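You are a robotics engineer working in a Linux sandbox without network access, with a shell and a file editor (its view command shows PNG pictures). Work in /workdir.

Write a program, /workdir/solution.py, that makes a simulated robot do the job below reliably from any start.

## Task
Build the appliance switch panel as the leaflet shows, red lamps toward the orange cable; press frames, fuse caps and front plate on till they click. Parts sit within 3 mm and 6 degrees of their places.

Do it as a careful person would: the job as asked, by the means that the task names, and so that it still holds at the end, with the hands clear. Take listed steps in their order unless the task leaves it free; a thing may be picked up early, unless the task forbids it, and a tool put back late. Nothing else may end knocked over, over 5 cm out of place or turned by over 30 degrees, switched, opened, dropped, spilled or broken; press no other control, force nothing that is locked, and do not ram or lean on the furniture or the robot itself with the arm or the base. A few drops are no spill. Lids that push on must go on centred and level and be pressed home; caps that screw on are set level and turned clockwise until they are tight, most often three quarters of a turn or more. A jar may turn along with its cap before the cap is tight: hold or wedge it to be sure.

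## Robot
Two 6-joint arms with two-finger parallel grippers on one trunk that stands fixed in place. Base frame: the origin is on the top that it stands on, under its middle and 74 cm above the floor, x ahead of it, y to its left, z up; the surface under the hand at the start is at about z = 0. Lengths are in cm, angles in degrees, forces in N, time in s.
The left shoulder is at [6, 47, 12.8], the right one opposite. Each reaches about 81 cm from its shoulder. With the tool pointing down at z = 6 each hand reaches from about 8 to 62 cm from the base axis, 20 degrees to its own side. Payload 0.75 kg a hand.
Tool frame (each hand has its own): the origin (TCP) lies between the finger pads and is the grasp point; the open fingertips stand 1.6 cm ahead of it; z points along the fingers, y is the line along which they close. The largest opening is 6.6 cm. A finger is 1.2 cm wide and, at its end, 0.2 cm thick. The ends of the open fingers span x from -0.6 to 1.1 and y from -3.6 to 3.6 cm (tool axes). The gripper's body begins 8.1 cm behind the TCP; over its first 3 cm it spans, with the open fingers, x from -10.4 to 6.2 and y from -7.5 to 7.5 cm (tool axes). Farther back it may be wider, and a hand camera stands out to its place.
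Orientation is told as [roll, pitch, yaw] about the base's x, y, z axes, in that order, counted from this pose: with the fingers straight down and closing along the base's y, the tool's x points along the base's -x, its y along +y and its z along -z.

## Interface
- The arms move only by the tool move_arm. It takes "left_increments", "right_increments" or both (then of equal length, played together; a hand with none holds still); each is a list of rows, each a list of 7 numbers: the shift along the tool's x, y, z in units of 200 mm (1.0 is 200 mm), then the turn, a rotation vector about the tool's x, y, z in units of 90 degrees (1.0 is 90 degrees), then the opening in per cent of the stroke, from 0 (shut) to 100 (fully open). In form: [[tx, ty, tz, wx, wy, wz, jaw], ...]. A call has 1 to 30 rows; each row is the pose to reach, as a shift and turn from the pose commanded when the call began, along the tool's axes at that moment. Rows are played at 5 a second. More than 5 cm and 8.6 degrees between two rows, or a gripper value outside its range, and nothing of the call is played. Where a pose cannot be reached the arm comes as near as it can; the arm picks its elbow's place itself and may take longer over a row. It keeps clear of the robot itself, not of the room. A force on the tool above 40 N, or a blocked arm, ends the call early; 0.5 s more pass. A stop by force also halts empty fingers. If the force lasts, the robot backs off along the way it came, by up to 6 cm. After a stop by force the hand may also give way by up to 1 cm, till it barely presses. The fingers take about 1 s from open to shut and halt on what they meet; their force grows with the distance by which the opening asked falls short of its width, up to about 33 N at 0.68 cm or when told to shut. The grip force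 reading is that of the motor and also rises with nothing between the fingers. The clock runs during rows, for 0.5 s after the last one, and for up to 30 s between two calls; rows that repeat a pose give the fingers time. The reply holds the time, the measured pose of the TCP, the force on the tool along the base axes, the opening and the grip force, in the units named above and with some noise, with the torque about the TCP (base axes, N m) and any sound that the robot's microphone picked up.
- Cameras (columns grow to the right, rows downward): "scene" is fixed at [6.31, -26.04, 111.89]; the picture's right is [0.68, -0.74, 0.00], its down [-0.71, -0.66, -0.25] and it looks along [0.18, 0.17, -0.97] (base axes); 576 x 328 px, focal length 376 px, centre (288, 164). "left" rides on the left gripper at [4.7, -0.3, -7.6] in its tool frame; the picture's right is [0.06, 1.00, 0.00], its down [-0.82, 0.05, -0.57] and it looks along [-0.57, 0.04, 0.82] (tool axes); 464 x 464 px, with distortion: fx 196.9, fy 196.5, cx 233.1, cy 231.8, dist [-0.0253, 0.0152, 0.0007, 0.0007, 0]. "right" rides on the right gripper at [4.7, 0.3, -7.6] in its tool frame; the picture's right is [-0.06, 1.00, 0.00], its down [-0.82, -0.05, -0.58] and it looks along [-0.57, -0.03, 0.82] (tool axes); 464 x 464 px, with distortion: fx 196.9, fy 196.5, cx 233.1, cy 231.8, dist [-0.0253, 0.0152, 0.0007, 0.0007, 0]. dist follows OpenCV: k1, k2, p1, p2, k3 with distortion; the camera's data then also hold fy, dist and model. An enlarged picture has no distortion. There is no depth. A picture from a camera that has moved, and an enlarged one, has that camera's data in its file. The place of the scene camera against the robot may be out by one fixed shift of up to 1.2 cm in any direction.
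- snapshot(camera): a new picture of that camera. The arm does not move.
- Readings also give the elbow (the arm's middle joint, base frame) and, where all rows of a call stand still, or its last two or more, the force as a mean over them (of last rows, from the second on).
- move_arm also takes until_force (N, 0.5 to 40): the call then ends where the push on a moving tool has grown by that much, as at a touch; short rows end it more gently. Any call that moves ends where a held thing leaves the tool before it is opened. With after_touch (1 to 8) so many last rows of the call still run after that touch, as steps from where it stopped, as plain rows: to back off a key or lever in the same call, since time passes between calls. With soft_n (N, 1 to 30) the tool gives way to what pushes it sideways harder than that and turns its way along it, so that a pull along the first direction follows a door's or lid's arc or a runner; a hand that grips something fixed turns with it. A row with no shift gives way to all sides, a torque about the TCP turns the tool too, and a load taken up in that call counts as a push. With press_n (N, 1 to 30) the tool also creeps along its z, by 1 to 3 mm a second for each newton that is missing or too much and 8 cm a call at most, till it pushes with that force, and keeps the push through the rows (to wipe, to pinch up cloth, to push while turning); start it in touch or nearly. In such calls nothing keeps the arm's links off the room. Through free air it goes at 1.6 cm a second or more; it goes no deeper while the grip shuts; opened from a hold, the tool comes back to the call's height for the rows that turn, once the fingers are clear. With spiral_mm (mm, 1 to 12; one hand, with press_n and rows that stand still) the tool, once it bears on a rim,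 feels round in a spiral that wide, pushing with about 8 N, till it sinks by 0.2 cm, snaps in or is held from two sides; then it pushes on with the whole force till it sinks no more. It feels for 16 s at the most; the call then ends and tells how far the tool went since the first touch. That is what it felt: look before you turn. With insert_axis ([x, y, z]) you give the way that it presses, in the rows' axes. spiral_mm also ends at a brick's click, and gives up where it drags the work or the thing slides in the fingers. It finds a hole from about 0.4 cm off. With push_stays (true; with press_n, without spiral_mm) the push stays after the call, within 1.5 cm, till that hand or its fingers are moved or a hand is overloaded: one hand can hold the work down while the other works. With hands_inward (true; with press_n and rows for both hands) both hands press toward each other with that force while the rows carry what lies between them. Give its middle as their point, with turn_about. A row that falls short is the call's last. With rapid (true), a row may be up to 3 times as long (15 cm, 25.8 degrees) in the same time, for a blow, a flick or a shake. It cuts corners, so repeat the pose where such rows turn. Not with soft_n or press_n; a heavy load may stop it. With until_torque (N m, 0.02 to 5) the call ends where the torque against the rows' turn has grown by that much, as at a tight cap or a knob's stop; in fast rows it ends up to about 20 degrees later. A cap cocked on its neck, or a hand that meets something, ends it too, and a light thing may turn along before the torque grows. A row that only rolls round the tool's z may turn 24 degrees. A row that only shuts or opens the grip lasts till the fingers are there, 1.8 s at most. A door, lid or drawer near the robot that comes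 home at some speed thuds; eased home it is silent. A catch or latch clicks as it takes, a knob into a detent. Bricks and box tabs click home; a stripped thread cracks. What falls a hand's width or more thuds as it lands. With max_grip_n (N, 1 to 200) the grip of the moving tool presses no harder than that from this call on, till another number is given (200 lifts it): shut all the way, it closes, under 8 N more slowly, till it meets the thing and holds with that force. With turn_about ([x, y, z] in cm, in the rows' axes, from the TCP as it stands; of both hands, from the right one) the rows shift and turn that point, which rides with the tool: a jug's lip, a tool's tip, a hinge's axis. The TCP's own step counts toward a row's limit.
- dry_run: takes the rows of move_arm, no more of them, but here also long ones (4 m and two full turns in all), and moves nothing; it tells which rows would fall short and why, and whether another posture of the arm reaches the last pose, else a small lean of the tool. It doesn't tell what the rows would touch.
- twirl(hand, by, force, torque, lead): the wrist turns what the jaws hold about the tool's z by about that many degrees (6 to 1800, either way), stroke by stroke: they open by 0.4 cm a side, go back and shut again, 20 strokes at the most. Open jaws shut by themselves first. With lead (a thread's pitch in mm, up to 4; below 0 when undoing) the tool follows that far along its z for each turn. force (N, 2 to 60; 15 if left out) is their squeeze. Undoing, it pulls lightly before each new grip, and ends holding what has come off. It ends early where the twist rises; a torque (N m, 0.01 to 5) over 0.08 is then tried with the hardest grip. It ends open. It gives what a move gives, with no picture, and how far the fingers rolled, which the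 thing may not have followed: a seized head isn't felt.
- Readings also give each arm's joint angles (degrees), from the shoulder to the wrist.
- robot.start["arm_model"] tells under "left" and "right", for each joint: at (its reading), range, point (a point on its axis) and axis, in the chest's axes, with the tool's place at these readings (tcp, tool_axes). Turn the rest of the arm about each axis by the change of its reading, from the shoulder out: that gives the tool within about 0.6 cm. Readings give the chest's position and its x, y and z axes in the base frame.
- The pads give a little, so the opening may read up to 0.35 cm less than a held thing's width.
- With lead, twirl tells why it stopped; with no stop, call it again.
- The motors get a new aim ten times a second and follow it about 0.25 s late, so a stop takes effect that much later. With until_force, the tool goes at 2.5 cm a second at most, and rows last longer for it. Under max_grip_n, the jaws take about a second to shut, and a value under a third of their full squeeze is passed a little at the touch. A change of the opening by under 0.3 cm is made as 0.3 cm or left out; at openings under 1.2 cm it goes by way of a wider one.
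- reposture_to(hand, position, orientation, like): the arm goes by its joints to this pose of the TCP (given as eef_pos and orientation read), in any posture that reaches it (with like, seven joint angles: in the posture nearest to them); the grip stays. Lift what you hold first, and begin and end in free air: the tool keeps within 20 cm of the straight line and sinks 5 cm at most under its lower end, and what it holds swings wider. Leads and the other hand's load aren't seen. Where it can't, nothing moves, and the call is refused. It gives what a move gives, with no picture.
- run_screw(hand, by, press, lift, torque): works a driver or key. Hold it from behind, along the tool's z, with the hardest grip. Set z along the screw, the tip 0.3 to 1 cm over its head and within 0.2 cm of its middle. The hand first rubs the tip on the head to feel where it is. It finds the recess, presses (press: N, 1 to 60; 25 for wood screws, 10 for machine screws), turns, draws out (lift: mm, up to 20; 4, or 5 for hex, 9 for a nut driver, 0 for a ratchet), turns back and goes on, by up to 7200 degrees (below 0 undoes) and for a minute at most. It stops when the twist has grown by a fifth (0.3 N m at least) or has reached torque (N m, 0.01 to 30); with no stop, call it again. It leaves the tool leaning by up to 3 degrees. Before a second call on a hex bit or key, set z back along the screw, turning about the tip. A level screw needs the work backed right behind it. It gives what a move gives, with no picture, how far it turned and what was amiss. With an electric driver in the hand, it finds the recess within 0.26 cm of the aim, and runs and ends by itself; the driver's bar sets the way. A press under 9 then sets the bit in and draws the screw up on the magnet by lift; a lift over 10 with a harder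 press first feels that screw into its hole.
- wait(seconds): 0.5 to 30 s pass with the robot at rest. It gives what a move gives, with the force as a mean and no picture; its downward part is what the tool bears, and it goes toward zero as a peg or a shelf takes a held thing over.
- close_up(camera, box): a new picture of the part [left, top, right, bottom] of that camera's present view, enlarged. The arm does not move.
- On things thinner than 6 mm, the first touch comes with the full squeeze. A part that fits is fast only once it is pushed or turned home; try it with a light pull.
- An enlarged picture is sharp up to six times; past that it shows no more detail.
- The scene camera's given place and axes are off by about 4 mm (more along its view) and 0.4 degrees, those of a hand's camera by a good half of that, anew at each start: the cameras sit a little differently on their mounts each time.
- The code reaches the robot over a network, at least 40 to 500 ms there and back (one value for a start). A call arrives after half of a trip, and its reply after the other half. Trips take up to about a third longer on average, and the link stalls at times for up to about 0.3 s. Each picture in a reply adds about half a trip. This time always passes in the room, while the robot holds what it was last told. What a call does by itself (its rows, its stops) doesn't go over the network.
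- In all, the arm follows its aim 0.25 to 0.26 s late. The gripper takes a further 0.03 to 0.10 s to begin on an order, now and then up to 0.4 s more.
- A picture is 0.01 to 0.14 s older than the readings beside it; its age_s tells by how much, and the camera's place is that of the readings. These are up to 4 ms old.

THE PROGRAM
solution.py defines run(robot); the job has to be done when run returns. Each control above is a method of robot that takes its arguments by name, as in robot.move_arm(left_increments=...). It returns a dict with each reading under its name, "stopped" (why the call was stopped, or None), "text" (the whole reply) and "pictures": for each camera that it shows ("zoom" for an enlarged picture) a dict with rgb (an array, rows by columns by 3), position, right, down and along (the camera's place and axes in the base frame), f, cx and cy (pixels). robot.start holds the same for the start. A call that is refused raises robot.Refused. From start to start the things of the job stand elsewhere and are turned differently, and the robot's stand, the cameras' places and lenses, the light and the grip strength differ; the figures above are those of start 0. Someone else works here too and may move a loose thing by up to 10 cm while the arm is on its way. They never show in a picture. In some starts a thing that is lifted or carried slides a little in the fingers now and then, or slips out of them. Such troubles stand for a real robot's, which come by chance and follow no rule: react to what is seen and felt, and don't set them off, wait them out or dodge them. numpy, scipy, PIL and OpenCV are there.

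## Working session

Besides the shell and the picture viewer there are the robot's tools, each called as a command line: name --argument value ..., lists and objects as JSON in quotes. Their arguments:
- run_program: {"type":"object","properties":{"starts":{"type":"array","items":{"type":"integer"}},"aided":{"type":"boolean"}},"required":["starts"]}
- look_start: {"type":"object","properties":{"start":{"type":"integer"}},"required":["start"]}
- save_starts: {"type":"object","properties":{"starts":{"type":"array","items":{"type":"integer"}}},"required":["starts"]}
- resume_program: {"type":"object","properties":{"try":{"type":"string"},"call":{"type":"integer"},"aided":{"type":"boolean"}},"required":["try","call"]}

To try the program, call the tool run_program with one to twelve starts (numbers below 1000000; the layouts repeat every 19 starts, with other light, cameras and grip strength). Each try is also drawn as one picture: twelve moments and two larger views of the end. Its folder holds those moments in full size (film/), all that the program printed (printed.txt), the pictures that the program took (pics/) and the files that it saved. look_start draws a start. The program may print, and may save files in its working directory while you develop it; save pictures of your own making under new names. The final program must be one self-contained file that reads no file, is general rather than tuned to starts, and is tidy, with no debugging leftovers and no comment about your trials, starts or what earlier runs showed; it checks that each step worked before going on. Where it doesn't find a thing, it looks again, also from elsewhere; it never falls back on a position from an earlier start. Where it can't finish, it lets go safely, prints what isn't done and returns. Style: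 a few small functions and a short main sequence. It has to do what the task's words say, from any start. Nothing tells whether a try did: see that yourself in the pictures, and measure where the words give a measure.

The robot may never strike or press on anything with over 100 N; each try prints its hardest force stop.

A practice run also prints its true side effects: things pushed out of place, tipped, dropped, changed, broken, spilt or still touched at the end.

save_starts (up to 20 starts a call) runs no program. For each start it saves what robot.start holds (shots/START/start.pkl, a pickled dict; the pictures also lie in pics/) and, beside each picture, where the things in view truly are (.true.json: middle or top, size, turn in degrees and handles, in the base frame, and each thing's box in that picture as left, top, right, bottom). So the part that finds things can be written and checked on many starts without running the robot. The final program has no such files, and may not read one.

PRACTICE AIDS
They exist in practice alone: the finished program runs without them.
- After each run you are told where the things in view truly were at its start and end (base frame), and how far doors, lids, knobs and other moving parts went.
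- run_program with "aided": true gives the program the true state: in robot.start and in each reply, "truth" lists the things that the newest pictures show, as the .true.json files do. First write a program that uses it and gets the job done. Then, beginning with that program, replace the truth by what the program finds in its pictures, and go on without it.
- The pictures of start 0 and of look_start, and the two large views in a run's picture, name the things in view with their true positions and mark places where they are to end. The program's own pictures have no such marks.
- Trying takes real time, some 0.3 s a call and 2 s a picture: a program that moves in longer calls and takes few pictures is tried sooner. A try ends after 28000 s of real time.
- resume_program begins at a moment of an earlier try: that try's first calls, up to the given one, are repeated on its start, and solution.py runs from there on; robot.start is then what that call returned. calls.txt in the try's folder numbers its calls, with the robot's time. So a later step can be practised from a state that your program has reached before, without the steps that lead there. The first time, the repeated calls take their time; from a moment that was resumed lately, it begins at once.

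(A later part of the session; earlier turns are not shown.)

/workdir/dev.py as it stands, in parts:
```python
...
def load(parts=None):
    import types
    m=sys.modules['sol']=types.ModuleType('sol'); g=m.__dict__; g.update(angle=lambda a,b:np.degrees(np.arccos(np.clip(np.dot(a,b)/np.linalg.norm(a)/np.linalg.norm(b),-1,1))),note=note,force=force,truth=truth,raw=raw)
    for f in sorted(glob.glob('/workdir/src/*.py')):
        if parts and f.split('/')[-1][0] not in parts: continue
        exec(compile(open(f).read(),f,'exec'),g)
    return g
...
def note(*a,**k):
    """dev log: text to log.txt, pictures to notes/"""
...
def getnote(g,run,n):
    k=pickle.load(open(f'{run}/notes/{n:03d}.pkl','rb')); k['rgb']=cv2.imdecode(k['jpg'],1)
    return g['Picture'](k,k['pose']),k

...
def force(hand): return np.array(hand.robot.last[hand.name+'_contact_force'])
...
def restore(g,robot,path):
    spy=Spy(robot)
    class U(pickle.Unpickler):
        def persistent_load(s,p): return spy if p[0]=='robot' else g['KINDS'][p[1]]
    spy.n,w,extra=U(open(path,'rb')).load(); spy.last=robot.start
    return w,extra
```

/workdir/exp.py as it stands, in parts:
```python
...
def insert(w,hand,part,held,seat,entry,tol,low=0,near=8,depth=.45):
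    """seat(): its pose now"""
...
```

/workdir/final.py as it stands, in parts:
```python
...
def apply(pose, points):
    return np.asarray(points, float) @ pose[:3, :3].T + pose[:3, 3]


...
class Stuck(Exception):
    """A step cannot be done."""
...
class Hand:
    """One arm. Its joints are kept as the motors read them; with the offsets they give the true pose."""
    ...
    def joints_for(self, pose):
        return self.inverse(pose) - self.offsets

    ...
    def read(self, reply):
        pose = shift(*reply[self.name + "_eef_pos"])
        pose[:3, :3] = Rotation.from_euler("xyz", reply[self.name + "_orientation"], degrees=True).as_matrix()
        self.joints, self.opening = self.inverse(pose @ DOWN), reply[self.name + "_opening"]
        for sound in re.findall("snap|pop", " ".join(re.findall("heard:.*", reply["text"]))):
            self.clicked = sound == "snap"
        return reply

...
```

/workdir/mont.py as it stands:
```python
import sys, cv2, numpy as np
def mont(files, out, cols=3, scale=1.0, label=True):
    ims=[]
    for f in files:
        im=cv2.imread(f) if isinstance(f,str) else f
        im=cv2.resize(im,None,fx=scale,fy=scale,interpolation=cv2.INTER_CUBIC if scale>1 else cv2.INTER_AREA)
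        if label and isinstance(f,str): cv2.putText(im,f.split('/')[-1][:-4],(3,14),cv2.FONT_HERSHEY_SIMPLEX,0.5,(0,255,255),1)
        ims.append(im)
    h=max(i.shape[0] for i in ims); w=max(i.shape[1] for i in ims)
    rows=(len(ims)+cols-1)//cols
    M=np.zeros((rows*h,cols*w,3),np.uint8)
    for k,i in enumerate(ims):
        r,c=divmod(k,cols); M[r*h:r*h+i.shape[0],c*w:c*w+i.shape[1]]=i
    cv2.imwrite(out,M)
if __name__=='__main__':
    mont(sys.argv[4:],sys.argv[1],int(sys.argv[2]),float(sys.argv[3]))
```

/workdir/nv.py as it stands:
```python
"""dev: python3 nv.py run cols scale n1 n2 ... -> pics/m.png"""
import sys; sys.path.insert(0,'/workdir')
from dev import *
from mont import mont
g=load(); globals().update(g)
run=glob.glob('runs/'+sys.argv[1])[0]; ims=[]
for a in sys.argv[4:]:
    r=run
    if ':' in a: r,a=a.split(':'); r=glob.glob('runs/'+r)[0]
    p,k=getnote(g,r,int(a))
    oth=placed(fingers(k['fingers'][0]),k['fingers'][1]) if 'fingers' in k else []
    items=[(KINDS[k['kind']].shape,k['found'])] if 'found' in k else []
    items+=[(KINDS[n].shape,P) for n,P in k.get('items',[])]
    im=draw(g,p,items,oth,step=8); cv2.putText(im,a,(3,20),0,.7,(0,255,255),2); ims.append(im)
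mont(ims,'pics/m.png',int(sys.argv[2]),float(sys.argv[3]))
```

View /workdir/pics/m.png

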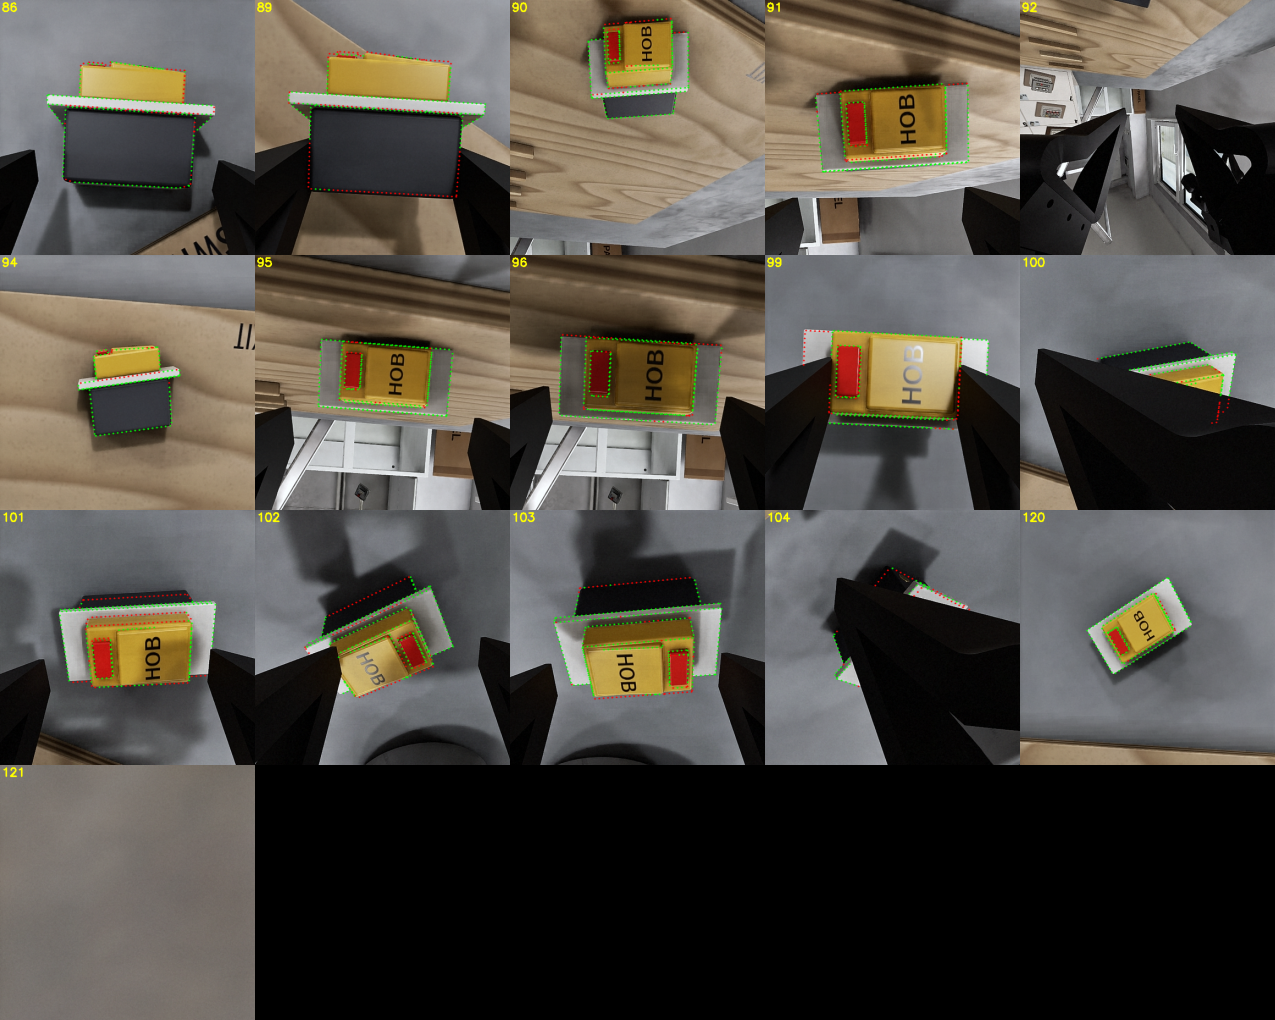

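```bash
cd /workdir && cat dev.py | head -120; sed -n 270,310p runs/030_start48/calls.txt | cut -c1-330
```

```text
import sys, glob, json, pickle, time
import cv2, numpy as np
np.set_printoptions(precision=2,suppress=True,linewidth=200)
def load(parts=None):
    import types
    m=sys.modules['sol']=types.ModuleType('sol'); g=m.__dict__; g.update(angle=lambda a,b:np.degrees(np.arccos(np.clip(np.dot(a,b)/np.linalg.norm(a)/np.linalg.norm(b),-1,1))),note=note,force=force,truth=truth,raw=raw)
    for f in sorted(glob.glob('/workdir/src/*.py')):
        if parts and f.split('/')[-1][0] not in parts: continue
        exec(compile(open(f).read(),f,'exec'),g)
    return g
def shot(path):
    j=json.load(open(path[:-4]+'.json')); j['rgb']=cv2.imread(path)[:,:,::-1].copy()
    return j
def campose(j):
    M=np.eye(4); R=np.array([j['right'],j['down'],j['along']]).T
    u,_,vt=np.linalg.svd(R); M[:3,:3]=u@vt; M[:3,3]=j['position']; return M
def draw(g,pic,items,others=(),scale=1,step=5):
    im=np.ascontiguousarray(np.clip(pic.rgb[:,:,::-1]*255,0,255).astype(np.uint8))
    if scale!=1: im=cv2.resize(im,None,fx=scale,fy=scale,interpolation=cv2.INTER_CUBIC)
    for shape,pose in items:
        e=g['outline'](pic,shape,pose,others,step)
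        if not len(e[0]): continue
        px,ac,found,w=g['matches'](pic,pose,e,2)
        for p,f,ww in zip(px,found,w):
            c=(0,255,0) if abs(f)<1.3 and ww>0.1 else (0,0,255)
            cv2.circle(im,tuple(np.rint((p*scale-0.5)*16).astype(int).tolist()),16,c,-1,cv2.LINE_AA,4)
    return im

NOTES=[]
def note(*a,**k):
    """dev log: text to log.txt, pictures to notes/"""
    import os
    txt=' '.join(str(np.round(x,2)) if isinstance(x,(np.ndarray,np.floating,float)) else str(x) for x in a)
    if 'picture' in k:
        p=k.pop('picture'); os.makedirs('notes',exist_ok=True); n=len(os.listdir('notes'))
        k.update(jpg=cv2.imencode('.png',np.clip(p.rgb*255+.5,0,255).astype(np.uint8))[1],f=p.f,cx=p.centre[0],cy=p.centre[1],pose=p.pose,text=txt)
        pickle.dump(k,open(f'notes/{n:03d}.pkl','wb')); txt+=f' #{n}'
    open('log.txt','a').write(txt+'\n')
def getnote(g,run,n):
    k=pickle.load(open(f'{run}/notes/{n:03d}.pkl','rb')); k['rgb']=cv2.imdecode(k['jpg'],1)
    return g['Picture'](k,k['pose']),k

def raw(hand,r): open('raw.txt','a').write(json.dumps([hand.name,list(hand.aim),list(hand.joints),r.get(hand.name+'_mean force',r[hand.name+'_contact_force']),r[hand.name+'_wrist_torque']])+'\n')
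def force(hand): return np.array(hand.robot.last[hand.name+'_contact_force'])
def truth(hand,point,r=3):
    T=hand.robot.truth or []; out=[]
    for t in T:
        at=t.get('centre',t.get('middle',t.get('top')))
        if at is not None and np.linalg.norm(np.array(at)-point)<r: out.append((t["name"][:11],at,t.get("yaw"),t.get("tilt")))
    return out
class Spy:
    """dev: counts calls and keeps the last reply"""
    def __init__(s,robot,n=0): s.robot=robot; s.n=n; s.start=robot.start; s.Refused=robot.Refused; s.last=None; s.truth=None
    def __getattr__(s,name):
        f=getattr(s.robot,name)
        def call(**k):
            r=f(**k); s.n+=1; s.truth=r.get('truth',s.truth)
            if name!='close_up':
                s.last=r
                if r.get('stopped') or 'heard' in r['text'] or 'press_n' in k: note(f'  [{s.n}]',name,'spiral' if 'press_n' in k else '',r['time'],'|',' / '.join(l for l in r['text'].split('\n') if not l.startswith(('left_','right_','chest','time','left joints','right joints')))[:260])
            return r
        return call
class _P(pickle.Pickler):
    def persistent_id(s,o):
        if isinstance(o,Spy): return ('robot',)
        if type(o).__name__=='Kind': return ('kind',o.name)
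def save(w,name,extra=None):
    spy=w.hands[0].robot
    _P(open(name+'.pkl','wb')).dump((spy.n,w,extra)); note('saved',name,'at call',spy.n,'t',spy.last and spy.last['time'],'cpu',round(time.process_time()))
def restore(g,robot,path):
    spy=Spy(robot)
    class U(pickle.Unpickler):
        def persistent_load(s,p): return spy if p[0]=='robot' else g['KINDS'][p[1]]
    spy.n,w,extra=U(open(path,'rb')).load(); spy.last=robot.start
    return w,extra
270 443.5 s move_arm
271 443.7 s close_up
272 445.4 s move_arm
273 446.8 s move_arm
274 448.8 s move_arm
275 450.4 s move_arm
276 454.4 s move_arm
277 459.2 s move_arm
278 460.2 s move_arm
279 460.5 s close_up
280 463.3 s move_arm
281 464.3 s move_arm
282 465.3 s move_arm
283 466.3 s move_arm
284 467.3 s move_arm
285 467.6 s close_up
286 469.7 s move_arm
287 471.1 s move_arm
288 472.4 s move_arm
289 473.9 s move_arm
290 476.2 s move_arm
291 478.7 s move_arm
292 480.3 s move_arm
293 481.5 s wait
294 485.5 s move_arm
295 485.8 s close_up
296 487.0 s move_arm
297 488.2 s wait
298 493.8 s move_arm
299 496.1 s move_arm
300 498.7 s move_arm
301 499.0 s close_up
302 499.5 s close_up
303 505.1 s move_arm
304 509.7 s move_arm
305 510.0 s close_up
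306 512.2 s move_arm
307 513.6 s move_arm
308 515.0 s move_arm
309 515.2 s close_up
310 517.1 s move_arm
```

```bash
cd /workdir && cat > /tmp/q.py <<'E'
import sys; sys.path.insert(0,'/workdir')
from dev import *
g=load(); globals().update(g)
class R: start=None; Refused=Exception
w,_=restore(g,R,'runs/030_start48/s5.pkl')
for h in w.hands: print(h.name,h.offsets,h.joints)
for n,hn in ((90,1),(91,1),(92,1),(95,0),(96,0),(100,1),(101,1),(102,1),(103,1),(104,1),(121,1),(124,1),(127,1),(133,1)):
    p,k=getnote(g,'runs/030_start48',n); h=w.hands[hn]
    T=k['fingers'][1]; print(n,h.name,T[:3,3],'z',T[:3,2],'joints',h.joints_for(T), 'part in tool',apply(inv(T),apply(k['guess'],[0,0,2.62])))
E
python3 /tmp/q.py; sed -n 215,250p runs/030_start48/log.txt | cut -c1-300
```

```text
left [ 0.36 -0.08  0.04 -0.14  0.5  -5.03] [-13.16 -26.77 110.91   0.04  94.15  -7.95]
right [-1.6   0.08 -1.01  4.47  1.47 -0.55] [ 52.1   26.38  71.87  -3.76  82.2  -38.94]
90 right [16.92 15.45 14.75] z [ 0.76  0.42 -0.49] joints [ 96.18  43.05  59.44 -67.07  62.03  87.83] part in tool [ 7.82  0.72 11.08]
91 right [19.54 16.73  6.12] z [ 0.75  0.45 -0.48] joints [ 93.18  50.69  62.62 -74.3   53.21  99.16] part in tool [1.84 0.55 4.65]
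92 right [21.72 21.04 15.37] z [ 0.78  0.43 -0.46] joints [ 91.44  64.8   17.8  -61.04  67.22  68.85] part in tool [11.92 -2.17  5.3 ]
95 left [16.55 19.27  6.02] z [ 0.85  0.15 -0.5 ] joints [-102.28   15.49  128.3    55.43   77.51 -141.41] part in tool [-0.14  0.05  6.89]
96 left [19.85 19.8   4.89] z [ 0.82  0.16 -0.55] joints [ -94.99   14.21  130.48   57.97   70.69 -138.19] part in tool [0.34 0.04 3.57]
100 right [13.31 -4.56  9.74] z [-0.05 -0.08 -1.  ] joints [80.91 20.72 87.88 -2.46 76.06 57.98] part in tool [-3.35  8.48  6.4 ]
101 right [13.4   4.22  6.23] z [-0.01  0.01 -1.  ] joints [83.15 35.9  69.24 -3.86 73.84 50.73] part in tool [0.42 0.11 3.02]
102 right [13.48  4.03  5.64] z [-0.1  -0.12 -0.99] joints [  81.47   42.84   58.38    0.15   86.36 -111.43] part in tool [-0.   -0.82  2.96]
103 right [13.33  4.98  5.99] z [-0.19 -0.1  -0.98] joints [  79.83   44.59   54.87    5.38   87.78 -131.66] part in tool [0.24 0.12 3.42]
104 right [18.59  7.78  5.01] z [-0.14  0.02 -0.99] joints [ 75.79  49.43  47.16   3.65  84.21 -75.26] part in tool [-2.92  5.4   3.04]
121 right [  3.75 -72.4   78.51] z [-0.67 -0.64  0.38] joints [-47.1    2.8   16.47 -99.83  66.81  75.11] part in tool [-13.2  -67.37 -83.67]
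124 right [  5.34 -72.76  79.13] z [-0.62 -0.66  0.41] joints [-45.07   4.68  13.15 -98.63  64.34  73.49] part in tool [-12.87 -63.52 -87.45]
127 right [ 13.12 -75.49  63.69] z [-0.71 -0.68 -0.19] joints [-33.5   13.94  12.42 -99.61 103.34 104.52] part in tool [-42.22 -80.73 -42.42]
133 right [ 37.64 -72.64  34.14] z [ 0.02 -0.17 -0.98] joints [-33.78   9.66  56.8  -12.3  105.99 115.62] part in tool [ 14.02 -84.01  16.72]
scan [12.95  4.68  2.  ] #119
recognise yellow switch [12.85  4.52  2.15] 0 -58 0.84 0.84 #120
PLAN yellow switch at x 3, y -3.81 in the box [12.85  4.52  2.15] right -6 3.17 2.41 True [ 3.   -3.81 -1.55]
recognise yellow switch [12.85  4.52  2.15] 0 -58 -0.45 -0.45 #121
MISHAP it is not where it was seen
scan [12.85  4.52  2.  ] #122
recognise yellow switch [12.84  4.59  2.14] 0 -58 0.84 0.84 #123
PLAN yellow switch at x 3, y -3.81 in the box [12.84  4.59  2.14] right 0 3.17 2.73 True [ 3.   -3.81 -1.55]
recognise yellow switch [12.84  4.59  2.14] 0 -58 -0.45 -0.45 #124
MISHAP it is not where it was seen
scan [12.84  4.59  2.  ] #125
recognise yellow switch [12.82  4.56  2.15] 0 -58 0.84 0.84 #126
PLAN yellow switch at x 3, y -3.81 in the box [12.82  4.56  2.15] right -6 3.17 3.49 True [ 3.   -3.81 -1.55]
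recognise yellow switch [12.82  4.56  2.15] 0 -58 -0.45 -0.45 #127
MISHAP it is not where it was seen
scan [12.82  4.56  2.  ] #128
recognise yellow switch [12.84  4.55  2.15] 0 -58 0.84 0.84 #129
PLAN yellow switch at x 3, y -3.81 in the box [12.84  4.55  2.15] right 0 3.17 3.73 True [ 3.   -3.81 -1.55]
recognise yellow switch [12.84  4.55  2.15] 0 -58 -0.45 -0.45 #130
MISHAP it is not where it was seen
  [463] move_arm  787.0 | stops so far: 2, the hardest at 40 N / stopped in row 9 (right hand): the arm was blocked; the commanded pose is now the measured one
scan [12.84  4.55  2.  ] #131
recognise yellow switch [12.88  4.48  2.17] 0 -58 0.84 0.84 #132
PLAN yellow switch at x 3, y -3.81 in the box [12.88  4.48  2.17] right -6 3.17 4.4 True [ 3.   -3.81 -1.55]
recognise yellow switch [12.88  4.48  2.17] 0 -13 -0.43 -0.43 #133
MISHAP it is not where it was seen
scan [12.88  4.48  2.  ] #134
recognise yellow switch [12.87  4.57  2.12] 0 -58 0.83 0.83 #135
PLAN yellow switch at x 3, y -3.81 in the box [12.87  4.57  2.12] right 0 3.17 4.73 True [ 3.   -3.81 -1.55]
recognise yellow switch [12.87  4.57  2.12] 0 -58 -0.45 -0.45 #136
MISHAP it is not where it was seen
STUCK yellow switch at x 3, y -3.81 in the box it failed too often
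```

View /workdir/runs/030_start48/film.png

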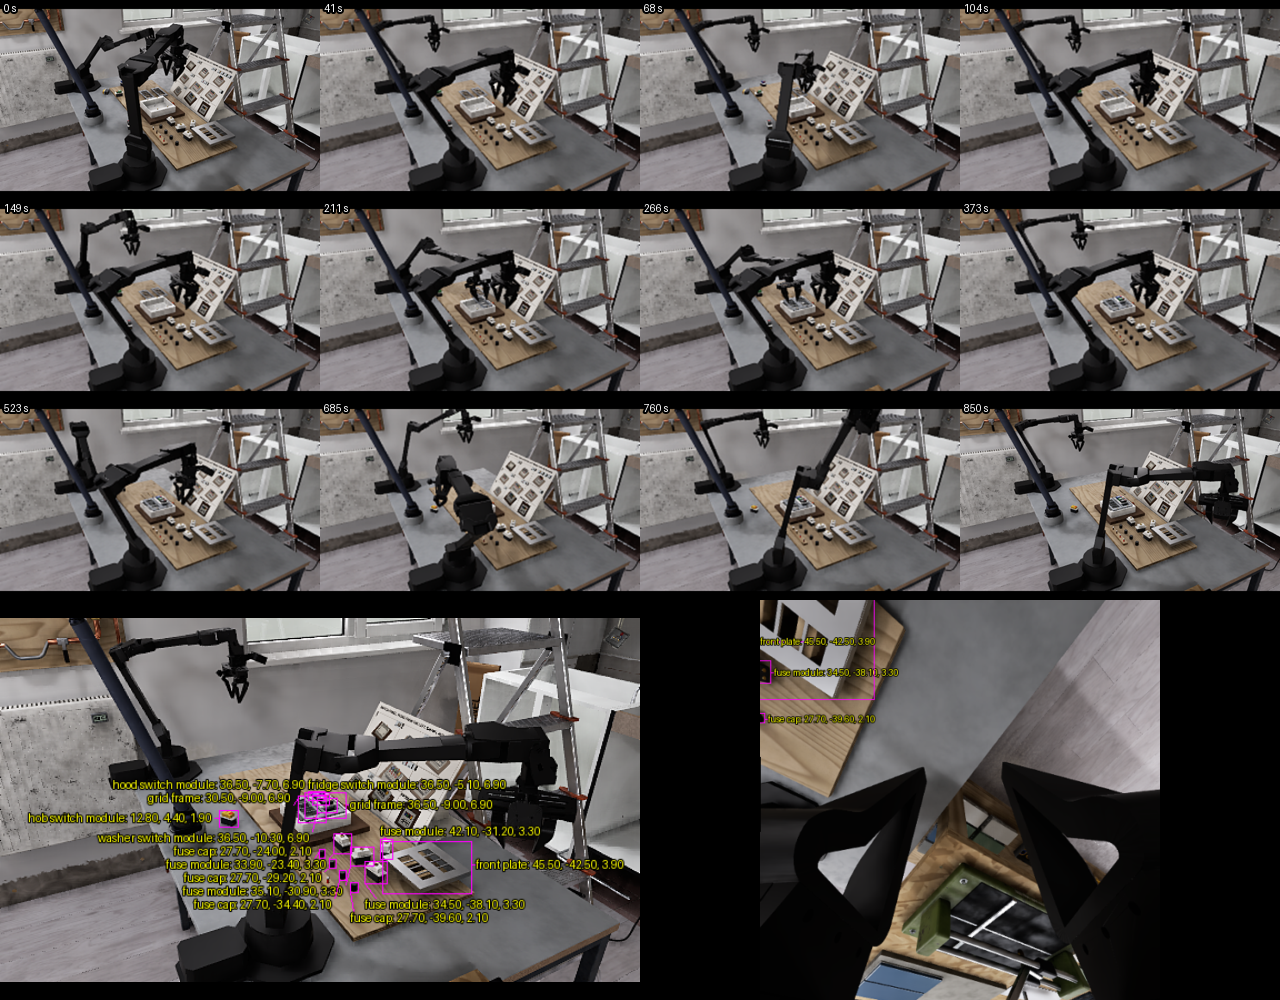

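```bash
cd /workdir && cat runs/030_start48/printed.txt | cut -c1-600 | head -20; grep -h "out of reach\|blocked" runs/*/log.txt | cut -c1-250 | head -30
```

```text
blocked at [ 0.04 -0.01  2.01]
blocked at [0.   0.02 1.98]
blocked at [-0.01  0.01  1.99]
blocked at [ 0.07 -0.05  2.06]
blocked at [ 0.02 -0.01  2.  ]
blocked at [-0.1  -0.08  1.86]
blocked at [0.11 0.18 2.22]
blocked at [ 0.06 -0.18  2.19]
blocked at [ 0.05 -0.01  2.12]
  [407] move_arm  679.5 | right hand out of reach, approached as far as the arm can: row 3 (row 3: joint 2 at its end (1 is at the shoulder); short by 3.9 cm and 5.0 degrees) / stops so far: 1, the hardest at 40 N / stopped in row 3 (right hand): the
  [463] move_arm  787.0 | stops so far: 2, the hardest at 40 N / stopped in row 9 (right hand): the arm was blocked; the commanded pose is now the measured one
```

```bash
cd /workdir && python3 - <<'E'
exec(open('/tmp/ed.py').read())
s=open('dev.py').read()
s=s.replace("if r.get('stopped') or 'heard' in r['text'] or 'press_n' in k:","if r.get('stopped') or 'heard' in r['text'] or 'press_n' in k or 'reach' in r['text'] or name=='reposture_to' and 0:")
s=s.replace("                s.last=r\n","                s.last=r; open('all.txt','a').write(json.dumps([s.n,name,{a:(b[-1] if a.endswith('ments') else b) for a,b in k.items()},r['text']])+'\\n')\n")
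open('dev.py','w').write(s)
E
grep "saved s5" runs/030_start48/log.txt; echo 030_start48/s5.pkl > resume.txt
cat > hook.py <<'E'
_c=g['carry']; cnt=[0]
def carry2(world,seat):
    cnt[0]+=1
    if cnt[0]>3: raise Stuck('enough')
    return _c(world,seat)
g['carry']=carry2
_f=Hand.follow
def follow(self,path,**o):
    r=_f(self,path,**o); note('   follow',self.name,'want',path[-1],'got',self.joints,'aim',self.aim,'bias',self.bias, np.array(r[self.name+'_joint angles']), force(self)); return r
Hand.follow=follow
E
cat /tmp/ed.py
```

```text
saved s5 at call 257 t 416.1 cpu 36
def sub(f,a,b,n=1):
    f='/workdir/src/'+f if '/' not in f else f
    s=open(f).read(); assert s.count(a)>=1,(f,a); assert n!=1 or s.count(a)==1,(f,a,s.count(a)); open(f,'w').write(s.replace(a,b))
def between(f,a,b,new):
    f='/workdir/src/'+f
    s=open(f).read(); i=s.index(a); j=s.index(b,i+1) if b else len(s); open(f,'w').write(s[:i]+new+s[j:])
```

resume_program --try "030_start48" --call 257

```text
start 48: the program ran to its end; ended at 508 s after 54 calls; force stops 0; side effects: none; picture: runs/031_start48/film.png
truly, at the start (base frame, cm): fridge switch module middle [29.2, 33.8, 3.1], turned -165.0 degrees; fuse module middle [42.1, -31.2, 3.3], turned -42.0 degrees; cartridge fuse middle [23.0, -25.1, 2.5], turned -90.0 degrees; hood switch module middle [21.4, 20.2, 3.1], turned 83.0 degrees; fuse module middle [35.1, -30.9, 3.3], turned -99.0 degrees; cartridge fuse middle [23.0, -32.3, 2.5], turned -90.0 degrees; washer switch module middle [14.5, -14.9, 1.9], turned -13.0 degrees; fuse module middle [33.9, -23.4, 3.3], turned -177.0 degrees; cartridge fuse middle [23.0, -28.7, 2.5], turned -90.0 degrees; hob switch module middle [15.7, 30.0, 1.2], turned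 148.0 degrees; fuse module middle [34.5, -38.1, 3.3], turned 9.0 degrees; cartridge fuse middle [23.0, -35.9, 2.5], turned -90.0 degrees; grid frame middle [45.5, 12.0, 2.3], turned -90.0 degrees; grid frame middle [36.7, 12.0, 2.3], turned -90.0 degrees; fuse cap middle [27.7, -24.0, 2.1], turned -90.0 degrees; fuse cap middle [27.7, -29.2, 2.1], turned -90.0 degrees
truly, at the end (base frame, cm): fridge switch module middle [36.5, -5.1, 6.9], turned -90.0 degrees; fuse module middle [42.1, -31.2, 3.3], turned -42.0 degrees; hood switch module middle [36.5, -7.7, 6.9], turned -90.0 degrees; fuse module middle [35.1, -30.9, 3.3], turned -99.0 degrees; washer switch module middle [36.5, -10.3, 6.9], turned -90.0 degrees; fuse module middle [33.9, -23.4, 3.3], turned -177.0 degrees; hob switch module middle [23.4, 20.3, 2.4], turned -173.0 degrees; fuse module middle [34.5, -38.1, 3.3], turned 9.0 degrees; grid frame middle [30.5, -9.0, 6.9], turned -90.0 degrees; grid frame middle [36.5, -9.0, 6.9], turned -90.0 degrees; fuse cap middle [27.7, -24.0, 2.1], turned -90.0 degrees; fuse cap middle [27.7, -29.2, 2.1], turned -90.0 degrees; fuse cap middle [27.7, -34.4, 2.1], turned -90.0 degrees; fuse cap middle [27.7, -39.6, 2.1], turned -90.0 degrees; front plate middle [45.5, -42.5, 3.9], turned -90.0 degrees
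```

```bash
cd /workdir && cat runs/031_start48/log.txt | cut -c1-420
```

```text
saved s5 at call 257 t 417.0 cpu 1
   follow right want [ 14.36 -25.27 111.5   -4.47  93.23  13.31] got [ 14.27 -26.06 112.73  -4.17  93.04  12.68] aim [ 14.25 -26.51 112.47  -4.14  92.85  13.1 ] bias [ 0.1  -0.02 -0.27  0.23 -0.14  0.07] [ 14.3 -25.9   0.  112.6  -4.2  93.1  12.7] [2.2 0.8 2.4]
PLAN yellow switch at x 3, y -3.81 in the box [15.51 30.11  1.38] left 120 3.95 4.75 False [24.   20.    2.28]
   follow left want [-48.68   3.45 122.81  -8.27  80.51  -8.23] got [-48.75   4.01 122.61  -8.08  80.54  -8.41] aim [-48.89   3.78 122.81  -8.24  80.42  -8.19] bias [-0.02 -0.76 -0.37 -0.01  0.01  0.05] [ 48.7   4.1   0.  122.6   8.1  80.6   8.3] [ 0.5 -0.4  3. ]
recognise yellow switch [15.6  30.15  1.32] 86 -122 0.74 0.74 #0
   follow left want [-49.01  10.26 124.36  -9.09  78.4   -6.85] got [-49.12  10.38 124.54  -8.89  78.12  -6.99] aim [-49.18  10.25 124.49  -9.17  78.29  -6.69] bias [ 0.05 -0.83 -0.48 -0.12  0.17  0.14] [ 49.1  10.5   0.  124.5   8.9  78.2   6.9] [ 0.8 -0.1  2.7]
recognise yellow switch [15.63 30.13  1.29] 87 -122 0.71 0.71 #1
   follow left want [-49.52  10.3  127.39  -9.41  74.3   -6.72] got [-49.59   9.88 127.19  -9.39  74.44  -6.59] aim [-49.62   8.71 127.41  -9.61  74.35  -6.48] bias [ 0.09 -0.58 -0.36 -0.13  0.09  0.06] [ 49.5  10.    0.  127.1   9.4  74.5   6.5] [ 3.3 -3.4 -1.9]
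   follow left want [-49.59  10.53 127.19  -9.33  74.57  -6.89] got [-49.6   10.85 127.46  -9.32  74.62  -6.67] aim [-49.62  10.7  127.41  -9.39  74.78  -6.93] bias [ 0.09 -0.77 -0.36 -0.14  0.06 -0.07] [ 49.5  10.9   0.  127.4   9.4  74.6   6.6] [-0.2 -0.5  1.2]
   follow left want [-49.6   10.19 127.46  -9.34  74.19  -6.86] got [-49.55   9.82 127.56  -9.4   74.23  -6.68] aim [-49.62   8.67 127.41  -9.4   74.13  -7.02] bias [ 0.09 -0.55 -0.36 -0.14  0.03 -0.17] [ 49.5   9.9   0.  127.4   9.4  74.4   6.6] [ 1.3 -1.5 -2.6]
shut 3.89 [ 0.03 -0.05  0.11]
held 0.57 [ 0.02 -0.02  0.   -0.05 -0.03  0.2 ] 0.57 [ 0.02 -0.02  0.   -0.05 -0.03  0.2 ]  #2
   follow left want [-49.61   5.42 125.89  -9.14  80.01  -7.83] got [-49.72   5.19 125.79  -9.25  79.71  -7.82] aim [-49.62   4.13 125.03  -9.2   80.16  -8.1 ] bias [ 0.09 -0.41 -0.3  -0.07  0.21 -0.17] [ 49.7   5.3   0.  125.7   9.2  79.8   7.7] [ 0.3  1.1 -3.3]
held 0.58 [ 0.   -0.    0.01 -0.02 -0.03  0.01] 0.58 [ 0.   -0.    0.01 -0.02 -0.03  0.01]  #3
   follow left want [-37.77  10.63 117.53 -33.36  69.37 -45.71] got [-37.58  11.12 117.7  -33.17  69.54 -46.  ] aim [-37.53  10.97 117.73 -33.52  69.46 -45.78] bias [-0.02 -0.7  -0.4  -0.19  0.1   0.  ] [ 37.5  11.1   0.  117.7  33.2  69.6  45.9] [ 1.1 -0.7  2.6]
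held 0.56 [-0.    0.02 -0.06  0.07  0.99 -0.05] 0.56 [-0.    0.02 -0.06  0.07  0.99 -0.05]  #4
   follow left want [-38.28  11.57 118.2  -33.01  67.24 -45.43] got [-38.18  11.68 118.57 -33.02  67.07 -45.27] aim [-38.45  11.62 118.3  -33.12  67.22 -45.32] bias [-0.08 -0.77 -0.62 -0.18  0.21 -0.09] [ 38.1  11.8   0.  118.4  33.   67.2  45.2] [ 0.6 -0.2  2. ]
   follow left want [-38.18  11.31 118.57 -33.3   66.8  -44.92] got [-38.17  11.09 118.54 -33.38  66.75 -44.82] aim [-38.45   9.79 118.3  -33.57  66.89 -44.91] bias [-0.08 -0.64 -0.62 -0.14  0.24 -0.15] [ 38.1  11.2   0.  118.5  33.4  66.8  44.7] [ 4.8 -3.  -2. ]
   follow left want [-38.28  13.7  119.08 -33.74  64.72 -43.61] got [-38.17  13.33 119.09 -34.08  65.04 -44.08] aim [-38.5   13.81 118.96 -33.96  64.84 -43.66] bias [-0.14 -0.41 -0.63  0.07  0.05  0.13] [ 38.1  13.4   0.  119.   34.   65.1  44. ] [-0.1  2.5 10.4]
   follow left want [-38.27   8.83 116.73 -32.38  71.12 -48.22] got [-38.38   8.69 116.43 -32.11  71.26 -48.17] aim [-38.5    7.67 115.61 -32.24  71.28 -48.19] bias [-0.14 -0.33 -0.44 -0.1  -0.04  0.1 ] [ 38.4   8.7   0.  116.3  32.1  71.4  48.1] [-0.6 -0.4 -2.3]
   follow left want [-13.21 -25.1  110.44   0.14  94.2   -7.83] got [-13.4  -25.46 110.56  -0.09  94.08  -7.81] aim [-13.2  -26.17 110.49   0.13  94.04  -7.62] bias [-0.03 -0.11 -0.52  0.04  0.03  0.09] [ 13.4 -25.4   0.  110.4   0.1  94.1   7.7] [ 2.8 -1.2  3. ]
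PLAN yellow switch at x 3, y -3.81 in the box [22.41 19.08  2.41] right 24 3.17 3.97 True [ 3.   -3.81 -1.55]
  [278] move_arm  460.7 | right hand out of reach, approached as far as the arm can: row 20 (row 20: the arm would meet the robot's body; short by 0.9 cm and 1.0 degrees)
  [279] move_arm  461.7 | right hand out of reach, approached as far as the arm can: row 1 (row 1: the arm would meet the robot's body; short by 3.1 cm and 0.0 degrees)
   follow right want [ 96.55  49.71  65.66 -75.64  56.21 103.14] got [ 96.16  42.67  59.81 -66.74  61.78  87.41] aim [ 96.8   50.44  65.89 -75.49  55.95 103.31] bias [ 0.33  4.2   3.23 -5.11 -3.49  9.51] [ 96.2  42.9   0.   59.4 -66.7  61.9  87.2] [ 0.6 -7.9  0.2]
recognise yellow switch [22.68 19.12  2.2 ] 87 -59 0.81 0.81 #5
   follow right want [ 93.44  54.11  61.1  -77.07  53.12 101.78] got [ 92.99  47.76  64.27 -73.21  52.95  97.96] aim [ 93.62  59.06  63.83 -82.26  49.52 111.4 ] bias [ 0.6   8.01  1.33 -7.43 -3.38 11.81] [ 93.   47.9   0.   64.1 -73.2  52.9  97.9] [-0.6  2.1  1.9]
  [282] move_arm  465.9 | right hand out of reach, approached as far as the arm can: row 2 (row 2: the arm would meet the robot's body; short by 0.5 cm and 0.0 degrees)
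   follow right want [ 93.43  54.1   61.13 -77.09  53.1  101.82] got [ 93.1   50.18  64.6  -76.21  52.5  101.4 ] aim [ 94.19  62.86  61.96 -84.6   49.84 113.73] bias [ 0.8  10.36 -0.75 -7.95 -3.02 12.06] [ 93.1  50.3   0.   64.3 -76.   52.5 101.1] [ 0.2 -2.6  1.9]
  [283] move_arm  466.9 | right hand out of reach, approached as far as the arm can: row 1 (row 1: the arm would meet the robot's body; short by 0.8 cm and 1.0 degrees)
   follow right want [ 93.44  54.1   61.12 -77.1   53.11 101.82] got [ 93.11  50.2   64.53 -76.18  52.53 101.27] aim [ 94.39  65.22  59.87 -85.13  50.21 113.99] bias [ 1.   12.7  -2.8  -8.5  -2.67 12.39] [ 93.1  50.3   0.   64.3 -76.1  52.5 101.1] [ 0.9 -2.2  1.3]
  [284] move_arm  467.9 | right hand out of reach, approached as far as the arm can: row 1 (row 1: the arm would meet the robot's body; short by 0.9 cm and 1.0 degrees)
   follow right want [ 93.44  54.1   61.12 -77.1   53.11 101.82] got [ 93.12  50.23  64.52 -76.19  52.55 101.25] aim [ 94.59  67.56  57.82 -85.68  50.56 114.32] bias [ 1.19 15.03 -4.84 -9.05 -2.33 12.74] [ 93.1  50.4   0.   64.3 -76.1  52.5 101.1] [ 0.1 -2.8  1.3]
  [285] move_arm  468.8 | right hand out of reach, approached as far as the arm can: row 1 (row 1: the arm would meet the robot's body; short by 0.8 cm and 1.0 degrees)
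   follow right want [ 93.44  54.1   61.12 -77.1   53.11 101.82] got [ 93.13  50.25  64.52 -76.21  52.55 101.28] aim [ 94.77  69.88  55.78 -86.23  50.9  114.66] bias [ 1.37 17.34 -6.88 -9.58 -1.99 13.06] [ 93.1  50.4   0.   64.3 -76.1  52.5 101.1] [ 0.3 -1.5  1.3]
recognise yellow switch [22.79 19.1   2.19] 82 -59 0.65 0.65 #6
   follow right want [ 91.22  56.07  55.19 -68.58  52.16  92.97] got [ 90.97  53.74  59.12 -69.53  52.33  94.75] aim [ 92.45  74.16  47.81 -78.09  50.05 105.93] bias [ 1.53 18.74 -9.24 -9.01 -2.1  11.99] [ 91.   53.9   0.   58.8 -69.4  52.4  94.5] [ 0.2 -9.   1.9]
   follow right want [ 91.23  56.06  55.24 -68.64  52.13  93.05] got [ 91.38  54.81  57.66 -69.49  52.32  94.75] aim [ 92.9   75.55  45.5  -77.57  49.91 104.94] bias [  1.44  19.49 -10.69  -8.5   -2.21  10.97] [ 91.4  55.    0.   57.4 -69.3  52.4  94.5] [-0.4 -2.6  2. ]
   follow right want [ 91.23  56.06  55.22 -68.63  52.14  93.03] got [ 91.12  55.45  56.63 -69.16  52.13  93.73] aim [ 92.51  76.3   44.03 -77.05  49.81 103.9 ] bias [  1.5   19.86 -11.53  -8.18  -2.2   10.55] [ 91.1  55.6   0.   56.3 -69.   52.2  93.5] [-0.5 -7.6  1.6]
   follow right want [ 91.23  56.07  55.21 -68.6   52.15  93.  ] got [ 91.34  55.96  55.61 -68.86  52.4   93.73] aim [ 92.88  76.67  43.17 -76.7   50.06 103.45] bias [  1.43  19.92 -11.78  -8.02  -2.35  10.11] [ 91.3  56.2   0.   55.2 -68.6  52.5  93.3] [ 0.6 -6.5  2.7]
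   follow right want [ 91.34  56.08  55.61 -69.71  52.09  94.03] got [ 91.35  56.05  55.43 -69.96  52.07  94.48] aim [ 92.88  76.75  43.17 -77.82  49.62 104.24] bias [  1.43  19.94 -11.78  -7.87  -2.34   9.84] [ 91.3  56.2   0.   55.2 -69.9  52.1  94.3] [0.9 2.3 1.5]
shut 0.0 [-0.05  0.13  0.03]
MISHAP the fingers did not close on it
   follow right want [ 91.32  53.41  54.87 -67.56  53.35  90.29] got [ 91.33  55.98  50.24 -66.26  54.16  87.4 ] aim [ 92.88  72.61  42.59 -75.35  51.13 100.03] bias [ 1.43 18.4  -9.   -8.66 -2.83 11.57] [ 91.3  56.2   0.   49.9 -66.   54.2  87.1] [-0.1  2.6 -2.4]
PLAN yellow switch at x 3, y -3.81 in the box [22.79 19.1   2.19] right 18 3.17 4.09 True [ 3.   -3.81 -1.55]
  [296] move_arm  486.2 | right hand out of reach, approached as far as the arm can: row 3 (row 3: the arm is stretched; short by 0.7 cm and 0.0 degrees)
   follow right want [ 96.31  49.76  67.26 -78.72  55.42 105.69] got [ 91.29  63.93  16.13 -57.32  68.53  64.21] aim [ 97.89  68.91  58.76 -87.45  52.47 117.36] bias [  4.45   9.9   21.68 -21.49 -10.69  36.46] [ 91.3  64.4   0.   15.3 -57.1  68.8  63.8] [ 0.3 -2.4  0.3]
recognise yellow switch [22.79 19.1   2.19] 82 -59 -0.45 -0.45 #7
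MISHAP it is not where it was seen
  [298] move_arm  487.6 | right hand out of reach, approached as far as the arm can: row 1 (row 1: the arm is stretched; short by 2.2 cm and 2.0 degrees)
   follow right want [ 91.29  63.08  12.32 -56.08  71.39  60.33] got [ 91.3   64.05  16.31 -57.26  68.54  64.5 ] aim [ 97.89  72.23  33.5  -77.5   60.81  96.68] bias [  4.45   9.32  19.28 -20.79  -8.98  33.95] [ 91.3  64.7   0.   15.1 -57.   68.8  63.9] [-0.5  3.9 -0.6]
   follow right want [ 14.36 -25.27 111.5   -4.47  93.23  13.31] got [ 14.12  -7.42  86.03 -32.06 121.9   24.8 ] aim [ 18.65 -16.7  131.28 -25.18  84.37  47.16] bias [  4.59  -1.39  34.57  -4.23 -26.18  27.06] [ 14.1  -7.3   0.   85.8 -32.  122.   24.7] [3.9 1.1 0.5]
   follow left want [-51.32   2.73  68.74  -4.03 111.18 -47.38] got [-51.66   3.71  68.57  -4.08 111.07 -47.43] aim [-51.5    3.37  67.72  -4.07 111.33 -47.39] bias [ 0.18 -0.7  -0.42  0.07  0.1   0.12] [ 51.6   3.9   0.   68.3   4.1 111.3  47.4] [-4.6  5.2 -4.9]
scan [22.79 19.1   2.  ] #8
recognise yellow switch [23.22 20.45  2.77] 86 -83 0.80 0.80 #9
STUCK yellow switch at x 3, y -3.81 in the box enough
   follow left want [-51.66   6.27  59.07  -4.33 117.99 -48.01] got [-51.65   6.42  59.25  -4.3  117.67 -47.94] aim [-51.5    6.33  58.15  -4.34 118.2  -47.99] bias [ 0.18 -0.79 -0.52  0.06  0.29  0.08] [ 51.6   6.5   0.   59.1   4.3 117.8  47.9] [-3.7  4.8 -6. ]
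   follow left want [-13.21 -25.1  110.44   0.14  94.2   -7.83] got [-12.95 -26.54 110.77   0.17  94.48  -7.63] aim [-12.88 -26.63 110.41   0.28  94.37  -7.65] bias [ 0.02  0.08 -0.72  0.04  0.12 -0.04] [ 12.9 -26.4   0.  110.6  -0.2  94.6   7.5] [ 3.5 -0.8  2.3]
  [309] move_arm  508.3 | right hand out of reach, approached as far as the arm can: row 1 (row 1: joint 5 at its end (1 is at the shoulder); short by 0.4 cm and 1.0 degrees)
   follow right want [ 14.36 -25.27 111.5   -4.47  93.23  13.31] got [ 14.    -7.58  86.22 -33.7  125.    23.78] aim [ 19.1  -27.41 146.57  -8.62  66.93  40.27] bias [  4.81 -12.01  49.74  13.31 -45.24  20.77] [ 14.   -7.4   0.   86.  -33.7 125.1  23.8] [4.8 1.6 1.6]
```

```bash
cd /workdir && rm hook.py; : > resume.txt; python3 nv.py 030_start51 3 0.9 200 201 202 203 204 246; for r in runs/030*; do echo $r; awk '/PLAN plate/{f=1} f' $r/log.txt | grep -e recognise -e shut -e held -e MISHAP| head -7 | cut -c1-150; done
```

```text
runs/030_start46
recognise plate [ 46.22 -31.76   3.93] 0 1 0.65 0.65 #216
recognise plate [ 46.24 -31.59   3.9 ] 0 1 0.52 0.52 #217
shut 2.55 [-0.09  0.13  0.31]
held 0.63 [ 0.11 -0.01 -0.   -0.02  0.41  0.03] 0.63 [ 0.11 -0.01 -0.   -0.02  0.41  0.03]  #218
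held 0.69 [ 0.    0.01 -0.02  0.25  0.22  0.34] 0.69 [ 0.    0.01 -0.02  0.25  0.22  0.34]  #219
held 0.78 [ 0.01 -0.   -0.    0.14  0.14  0.16] 0.78 [ 0.01 -0.   -0.    0.14  0.14  0.16]  #220
held 0.8 [ 0.01  0.01 -0.   -0.04 -0.04 -0.09] 0.8 [ 0.01  0.01 -0.   -0.04 -0.04 -0.09]  #222
runs/030_start48
runs/030_start49
recognise plate [ 44.97 -42.39   4.04] 0 0 0.66 0.66 #198
recognise plate [ 45.01 -42.41   4.06] 0 0 0.67 0.67 #199
shut 2.54 [-0.02 -0.11 -0.02]
held 0.76 [-0.02 -0.04  0.   -0.16  0.04  0.14] 0.76 [-0.02 -0.04  0.   -0.16  0.04  0.14]  #200
held 0.72 [ 0.   -0.01 -0.01 -0.23  0.23  0.01] 0.72 [ 0.   -0.01 -0.01 -0.23  0.23  0.01]  #201
held 0.87 [ 0.    0.04  0.03  0.34 -0.13 -0.18] 0.87 [ 0.    0.04  0.03  0.34 -0.13 -0.18]  #202
held 0.88 [-0.   -0.    0.    0.04 -0.04  0.01] 0.88 [-0.   -0.    0.    0.04 -0.04  0.01]  #204
runs/030_start50
recognise plate [ 46.37 -32.23   4.03] 0 0 0.55 0.55 #213
recognise plate [ 40.36 -32.4    4.26] 6 0 0.59 0.59 #214
MISHAP it has moved
recognise plate [ 40.2  -32.53   4.3 ] 2 0 0.41 0.41 #215
MISHAP it is not where it was seen
recognise plate [ 46.22 -32.41   4.07] 0 0 0.90 0.90 #217
recognise plate [ 46.2  -32.48   4.01] 0 0 0.67 0.67 #218
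runs/030_start51
recognise plate [ 45.25 -32.74   3.83] 0 0 0.63 0.63 #200
recognise plate [ 45.26 -32.94   3.81] 4 0 0.51 0.51 #201
shut 2.54 [-0.23  0.08  0.41]
held 0.54 [-0.13  0.01  0.    0.5  -0.56 -0.42] 0.74 [ 0.09 -0.01 -0.64  0.35 -6.24 -0.48] LOOSE #202
held 0.54 [-0.   -0.01 -0.01  0.2  -0.    0.05] 0.54 [-0.   -0.01 -0.01  0.2  -0.    0.05]  #203
  [697] move_arm  970.5 | stopped in row 14 (right hand): the held thing left the tool; the commanded pose is now the measured one
MISHAP it slipped out of the fingers
runs/030_start52
recognise plate [ 45.67 -32.55   3.65] 0 0 0.70 0.70 #207
recognise plate [ 45.66 -32.38   3.7 ] 4 0 0.54 0.54 #208
shut 2.53 [-0.21 -0.01  0.32]
held 0.51 [-0.12  0.02  0.    0.27 -0.57  0.04] 0.69 [ 0.07 -0.03 -0.56  0.35 -5.37  0.07] LOOSE #209
held 0.67 [0.01 0.01 0.03 0.3  0.14 0.07] 0.67 [0.01 0.01 0.03 0.3  0.14 0.07]  #210
held 0.44 [ 0.    0.02  0.26  0.25 -2.09  0.58] 0.88 [ 0.08  0.03  0.37 -1.26 -3.46 -0.28] LOOSE #211
held 0.89 [-0.   -0.    0.02 -0.33 -0.42  0.01] 0.89 [-0.   -0.    0.02 -0.33 -0.42  0.01]  #213
runs/030_start53
recognise plate [ 45.26 -27.28   4.1 ] 1 0 0.67 0.67 #208
recognise plate [ 45.3  -27.18   4.04] 1 -1 0.47 0.47 #209
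shut 2.52 [-0.12  0.14  0.17]
held 0.73 [ 0.02 -0.01  0.    0.09 -0.21  0.38] 0.73 [ 0.02 -0.01  0.    0.09 -0.21  0.38]  #210
held 0.77 [-0.    0.01  0.02 -0.04 -0.17 -0.01] 0.77 [-0.    0.01  0.02 -0.04 -0.17 -0.01]  #211
held 0.84 [-0.   -0.01  0.01 -0.    0.02 -0.01] 0.84 [-0.   -0.01  0.01 -0.    0.02 -0.01]  #212
held 0.82 [ 0.   -0.   -0.    0.02  0.07 -0.01] 0.82 [ 0.   -0.   -0.    0.02  0.07 -0.01]  #214
runs/030_start54
recognise plate [ 45.55 -32.03   3.82] 1 0 0.58 0.58 #204
recognise plate [ 45.58 -32.21   4.07] 6 0 0.61 0.61 #205
shut 2.55 [-0.08  0.01  0.23]
held 0.42 [-0.25  0.05 -0.    0.15 -0.07  0.27] 0.42 [-0.25  0.05 -0.    0.15 -0.07  0.27]  #206
held 0.43 [ 0.   -0.01 -0.01  0.29 -0.18  0.07] 0.43 [ 0.   -0.01 -0.01  0.29 -0.18  0.07]  #207
held 0.54 [-0.01 -0.01  0.26  0.19 -1.15  0.08] 0.54 [-0.01 -0.01  0.26  0.19 -1.15  0.08]  #208
held 0.52 [ 0.   -0.02  0.01  0.15  0.16 -0.51] 0.88 [ 0.21 -0.02 -0.16 -0.83  3.47 -0.33] LOOSE #210
runs/030_start55
recognise plate [ 45.68 -42.36   3.89] 0 0 0.65 0.65 #207
recognise plate [ 45.69 -42.63   3.85] 1 0 0.52 0.52 #208
shut 2.55 [-0.17  0.02  0.25]
held 0.74 [ 0.2  -0.03  0.   -0.04  0.64 -0.51] 0.74 [ 0.2  -0.03  0.   -0.04  0.64 -0.51]  #209
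held 0.72 [ 0.   -0.01  0.   -0.04  0.24 -0.02] 0.72 [ 0.   -0.01  0.   -0.04  0.24 -0.02]  #210
held 0.87 [-0.    0.03  0.01  0.16  0.1   0.08] 0.87 [-0.    0.03  0.01  0.16  0.1   0.08]  #211
held 0.81 [ 0.   -0.   -0.01  0.07  0.06  0.03] 0.81 [ 0.   -0.   -0.01  0.07  0.06  0.03]  #213
runs/030_start56
recognise plate [ 44.49 -42.83   3.9 ] 0 -1 0.65 0.65 #209
recognise plate [ 44.52 -42.99   3.82] 0 1 0.43 0.43 #210
shut 2.54 [-0.19  0.05  0.26]
held 0.7 [-0.07 -0.04 -0.   -0.11  0.92 -0.44] 0.7 [-0.07 -0.04 -0.   -0.11  0.92 -0.44]  #211
held 0.76 [-0.   -0.01  0.04 -0.06  1.03  0.03] 0.76 [-0.   -0.01  0.04 -0.06  1.03  0.03]  #212
held 0.84 [-0.    0.02  0.01  0.12  0.03 -0.  ] 0.84 [-0.    0.02  0.01  0.12  0.03 -0.  ]  #213
held 0.88 [ 0.    0.   -0.    0.02  0.07  0.  ] 0.88 [ 0.    0.   -0.    0.02  0.07  0.  ]  #215
runs/030_start57
recognise plate [ 46.06 -42.44   3.67] 0 1 0.64 0.64 #203
recognise plate [ 46.06 -42.45   3.67] 0 1 0.64 0.64 #204
shut 2.55 [-0.13  0.1   0.  ]
held 0.76 [ 0.02 -0.03  0.   -0.02  0.07  0.33] 0.76 [ 0.02 -0.03  0.   -0.02  0.07  0.33]  #205
held 0.71 [ 0.01  0.   -0.01 -0.24  0.21 -0.01] 0.71 [ 0.01  0.   -0.01 -0.24  0.21 -0.01]  #206
held 0.9 [-0.    0.02  0.02  0.25 -0.16 -0.16] 0.9 [-0.    0.02  0.02  0.25 -0.16 -0.16]  #207
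held 0.89 [-0.    0.01  0.01 -0.03 -0.02 -0.02] 0.89 [-0.    0.01  0.01 -0.03 -0.02 -0.02]  #209
runs/030_start58
recognise plate [ 45.4  -32.63   3.91] 0 0 0.67 0.67 #207
recognise plate [ 45.41 -32.64   3.91] 0 0 0.69 0.69 #208
shut 2.54 [-0.25  0.08  0.24]
held 0.69 [-0.05 -0.02 -0.   -0.15  0.76 -0.57] 0.69 [-0.05 -0.02 -0.   -0.15  0.76 -0.57]  #209
held 0.75 [-0.   -0.01  0.03 -0.03  0.89  0.05] 0.75 [-0.   -0.01  0.03 -0.03  0.89  0.05]  #210
held 0.84 [-0.    0.03  0.    0.09  0.09 -0.01] 0.84 [-0.    0.03  0.    0.09  0.09 -0.01]  #211
held 0.81 [-0.   -0.    0.01 -0.01  0.07  0.01] 0.81 [-0.   -0.    0.01 -0.01  0.07  0.01]  #213
```

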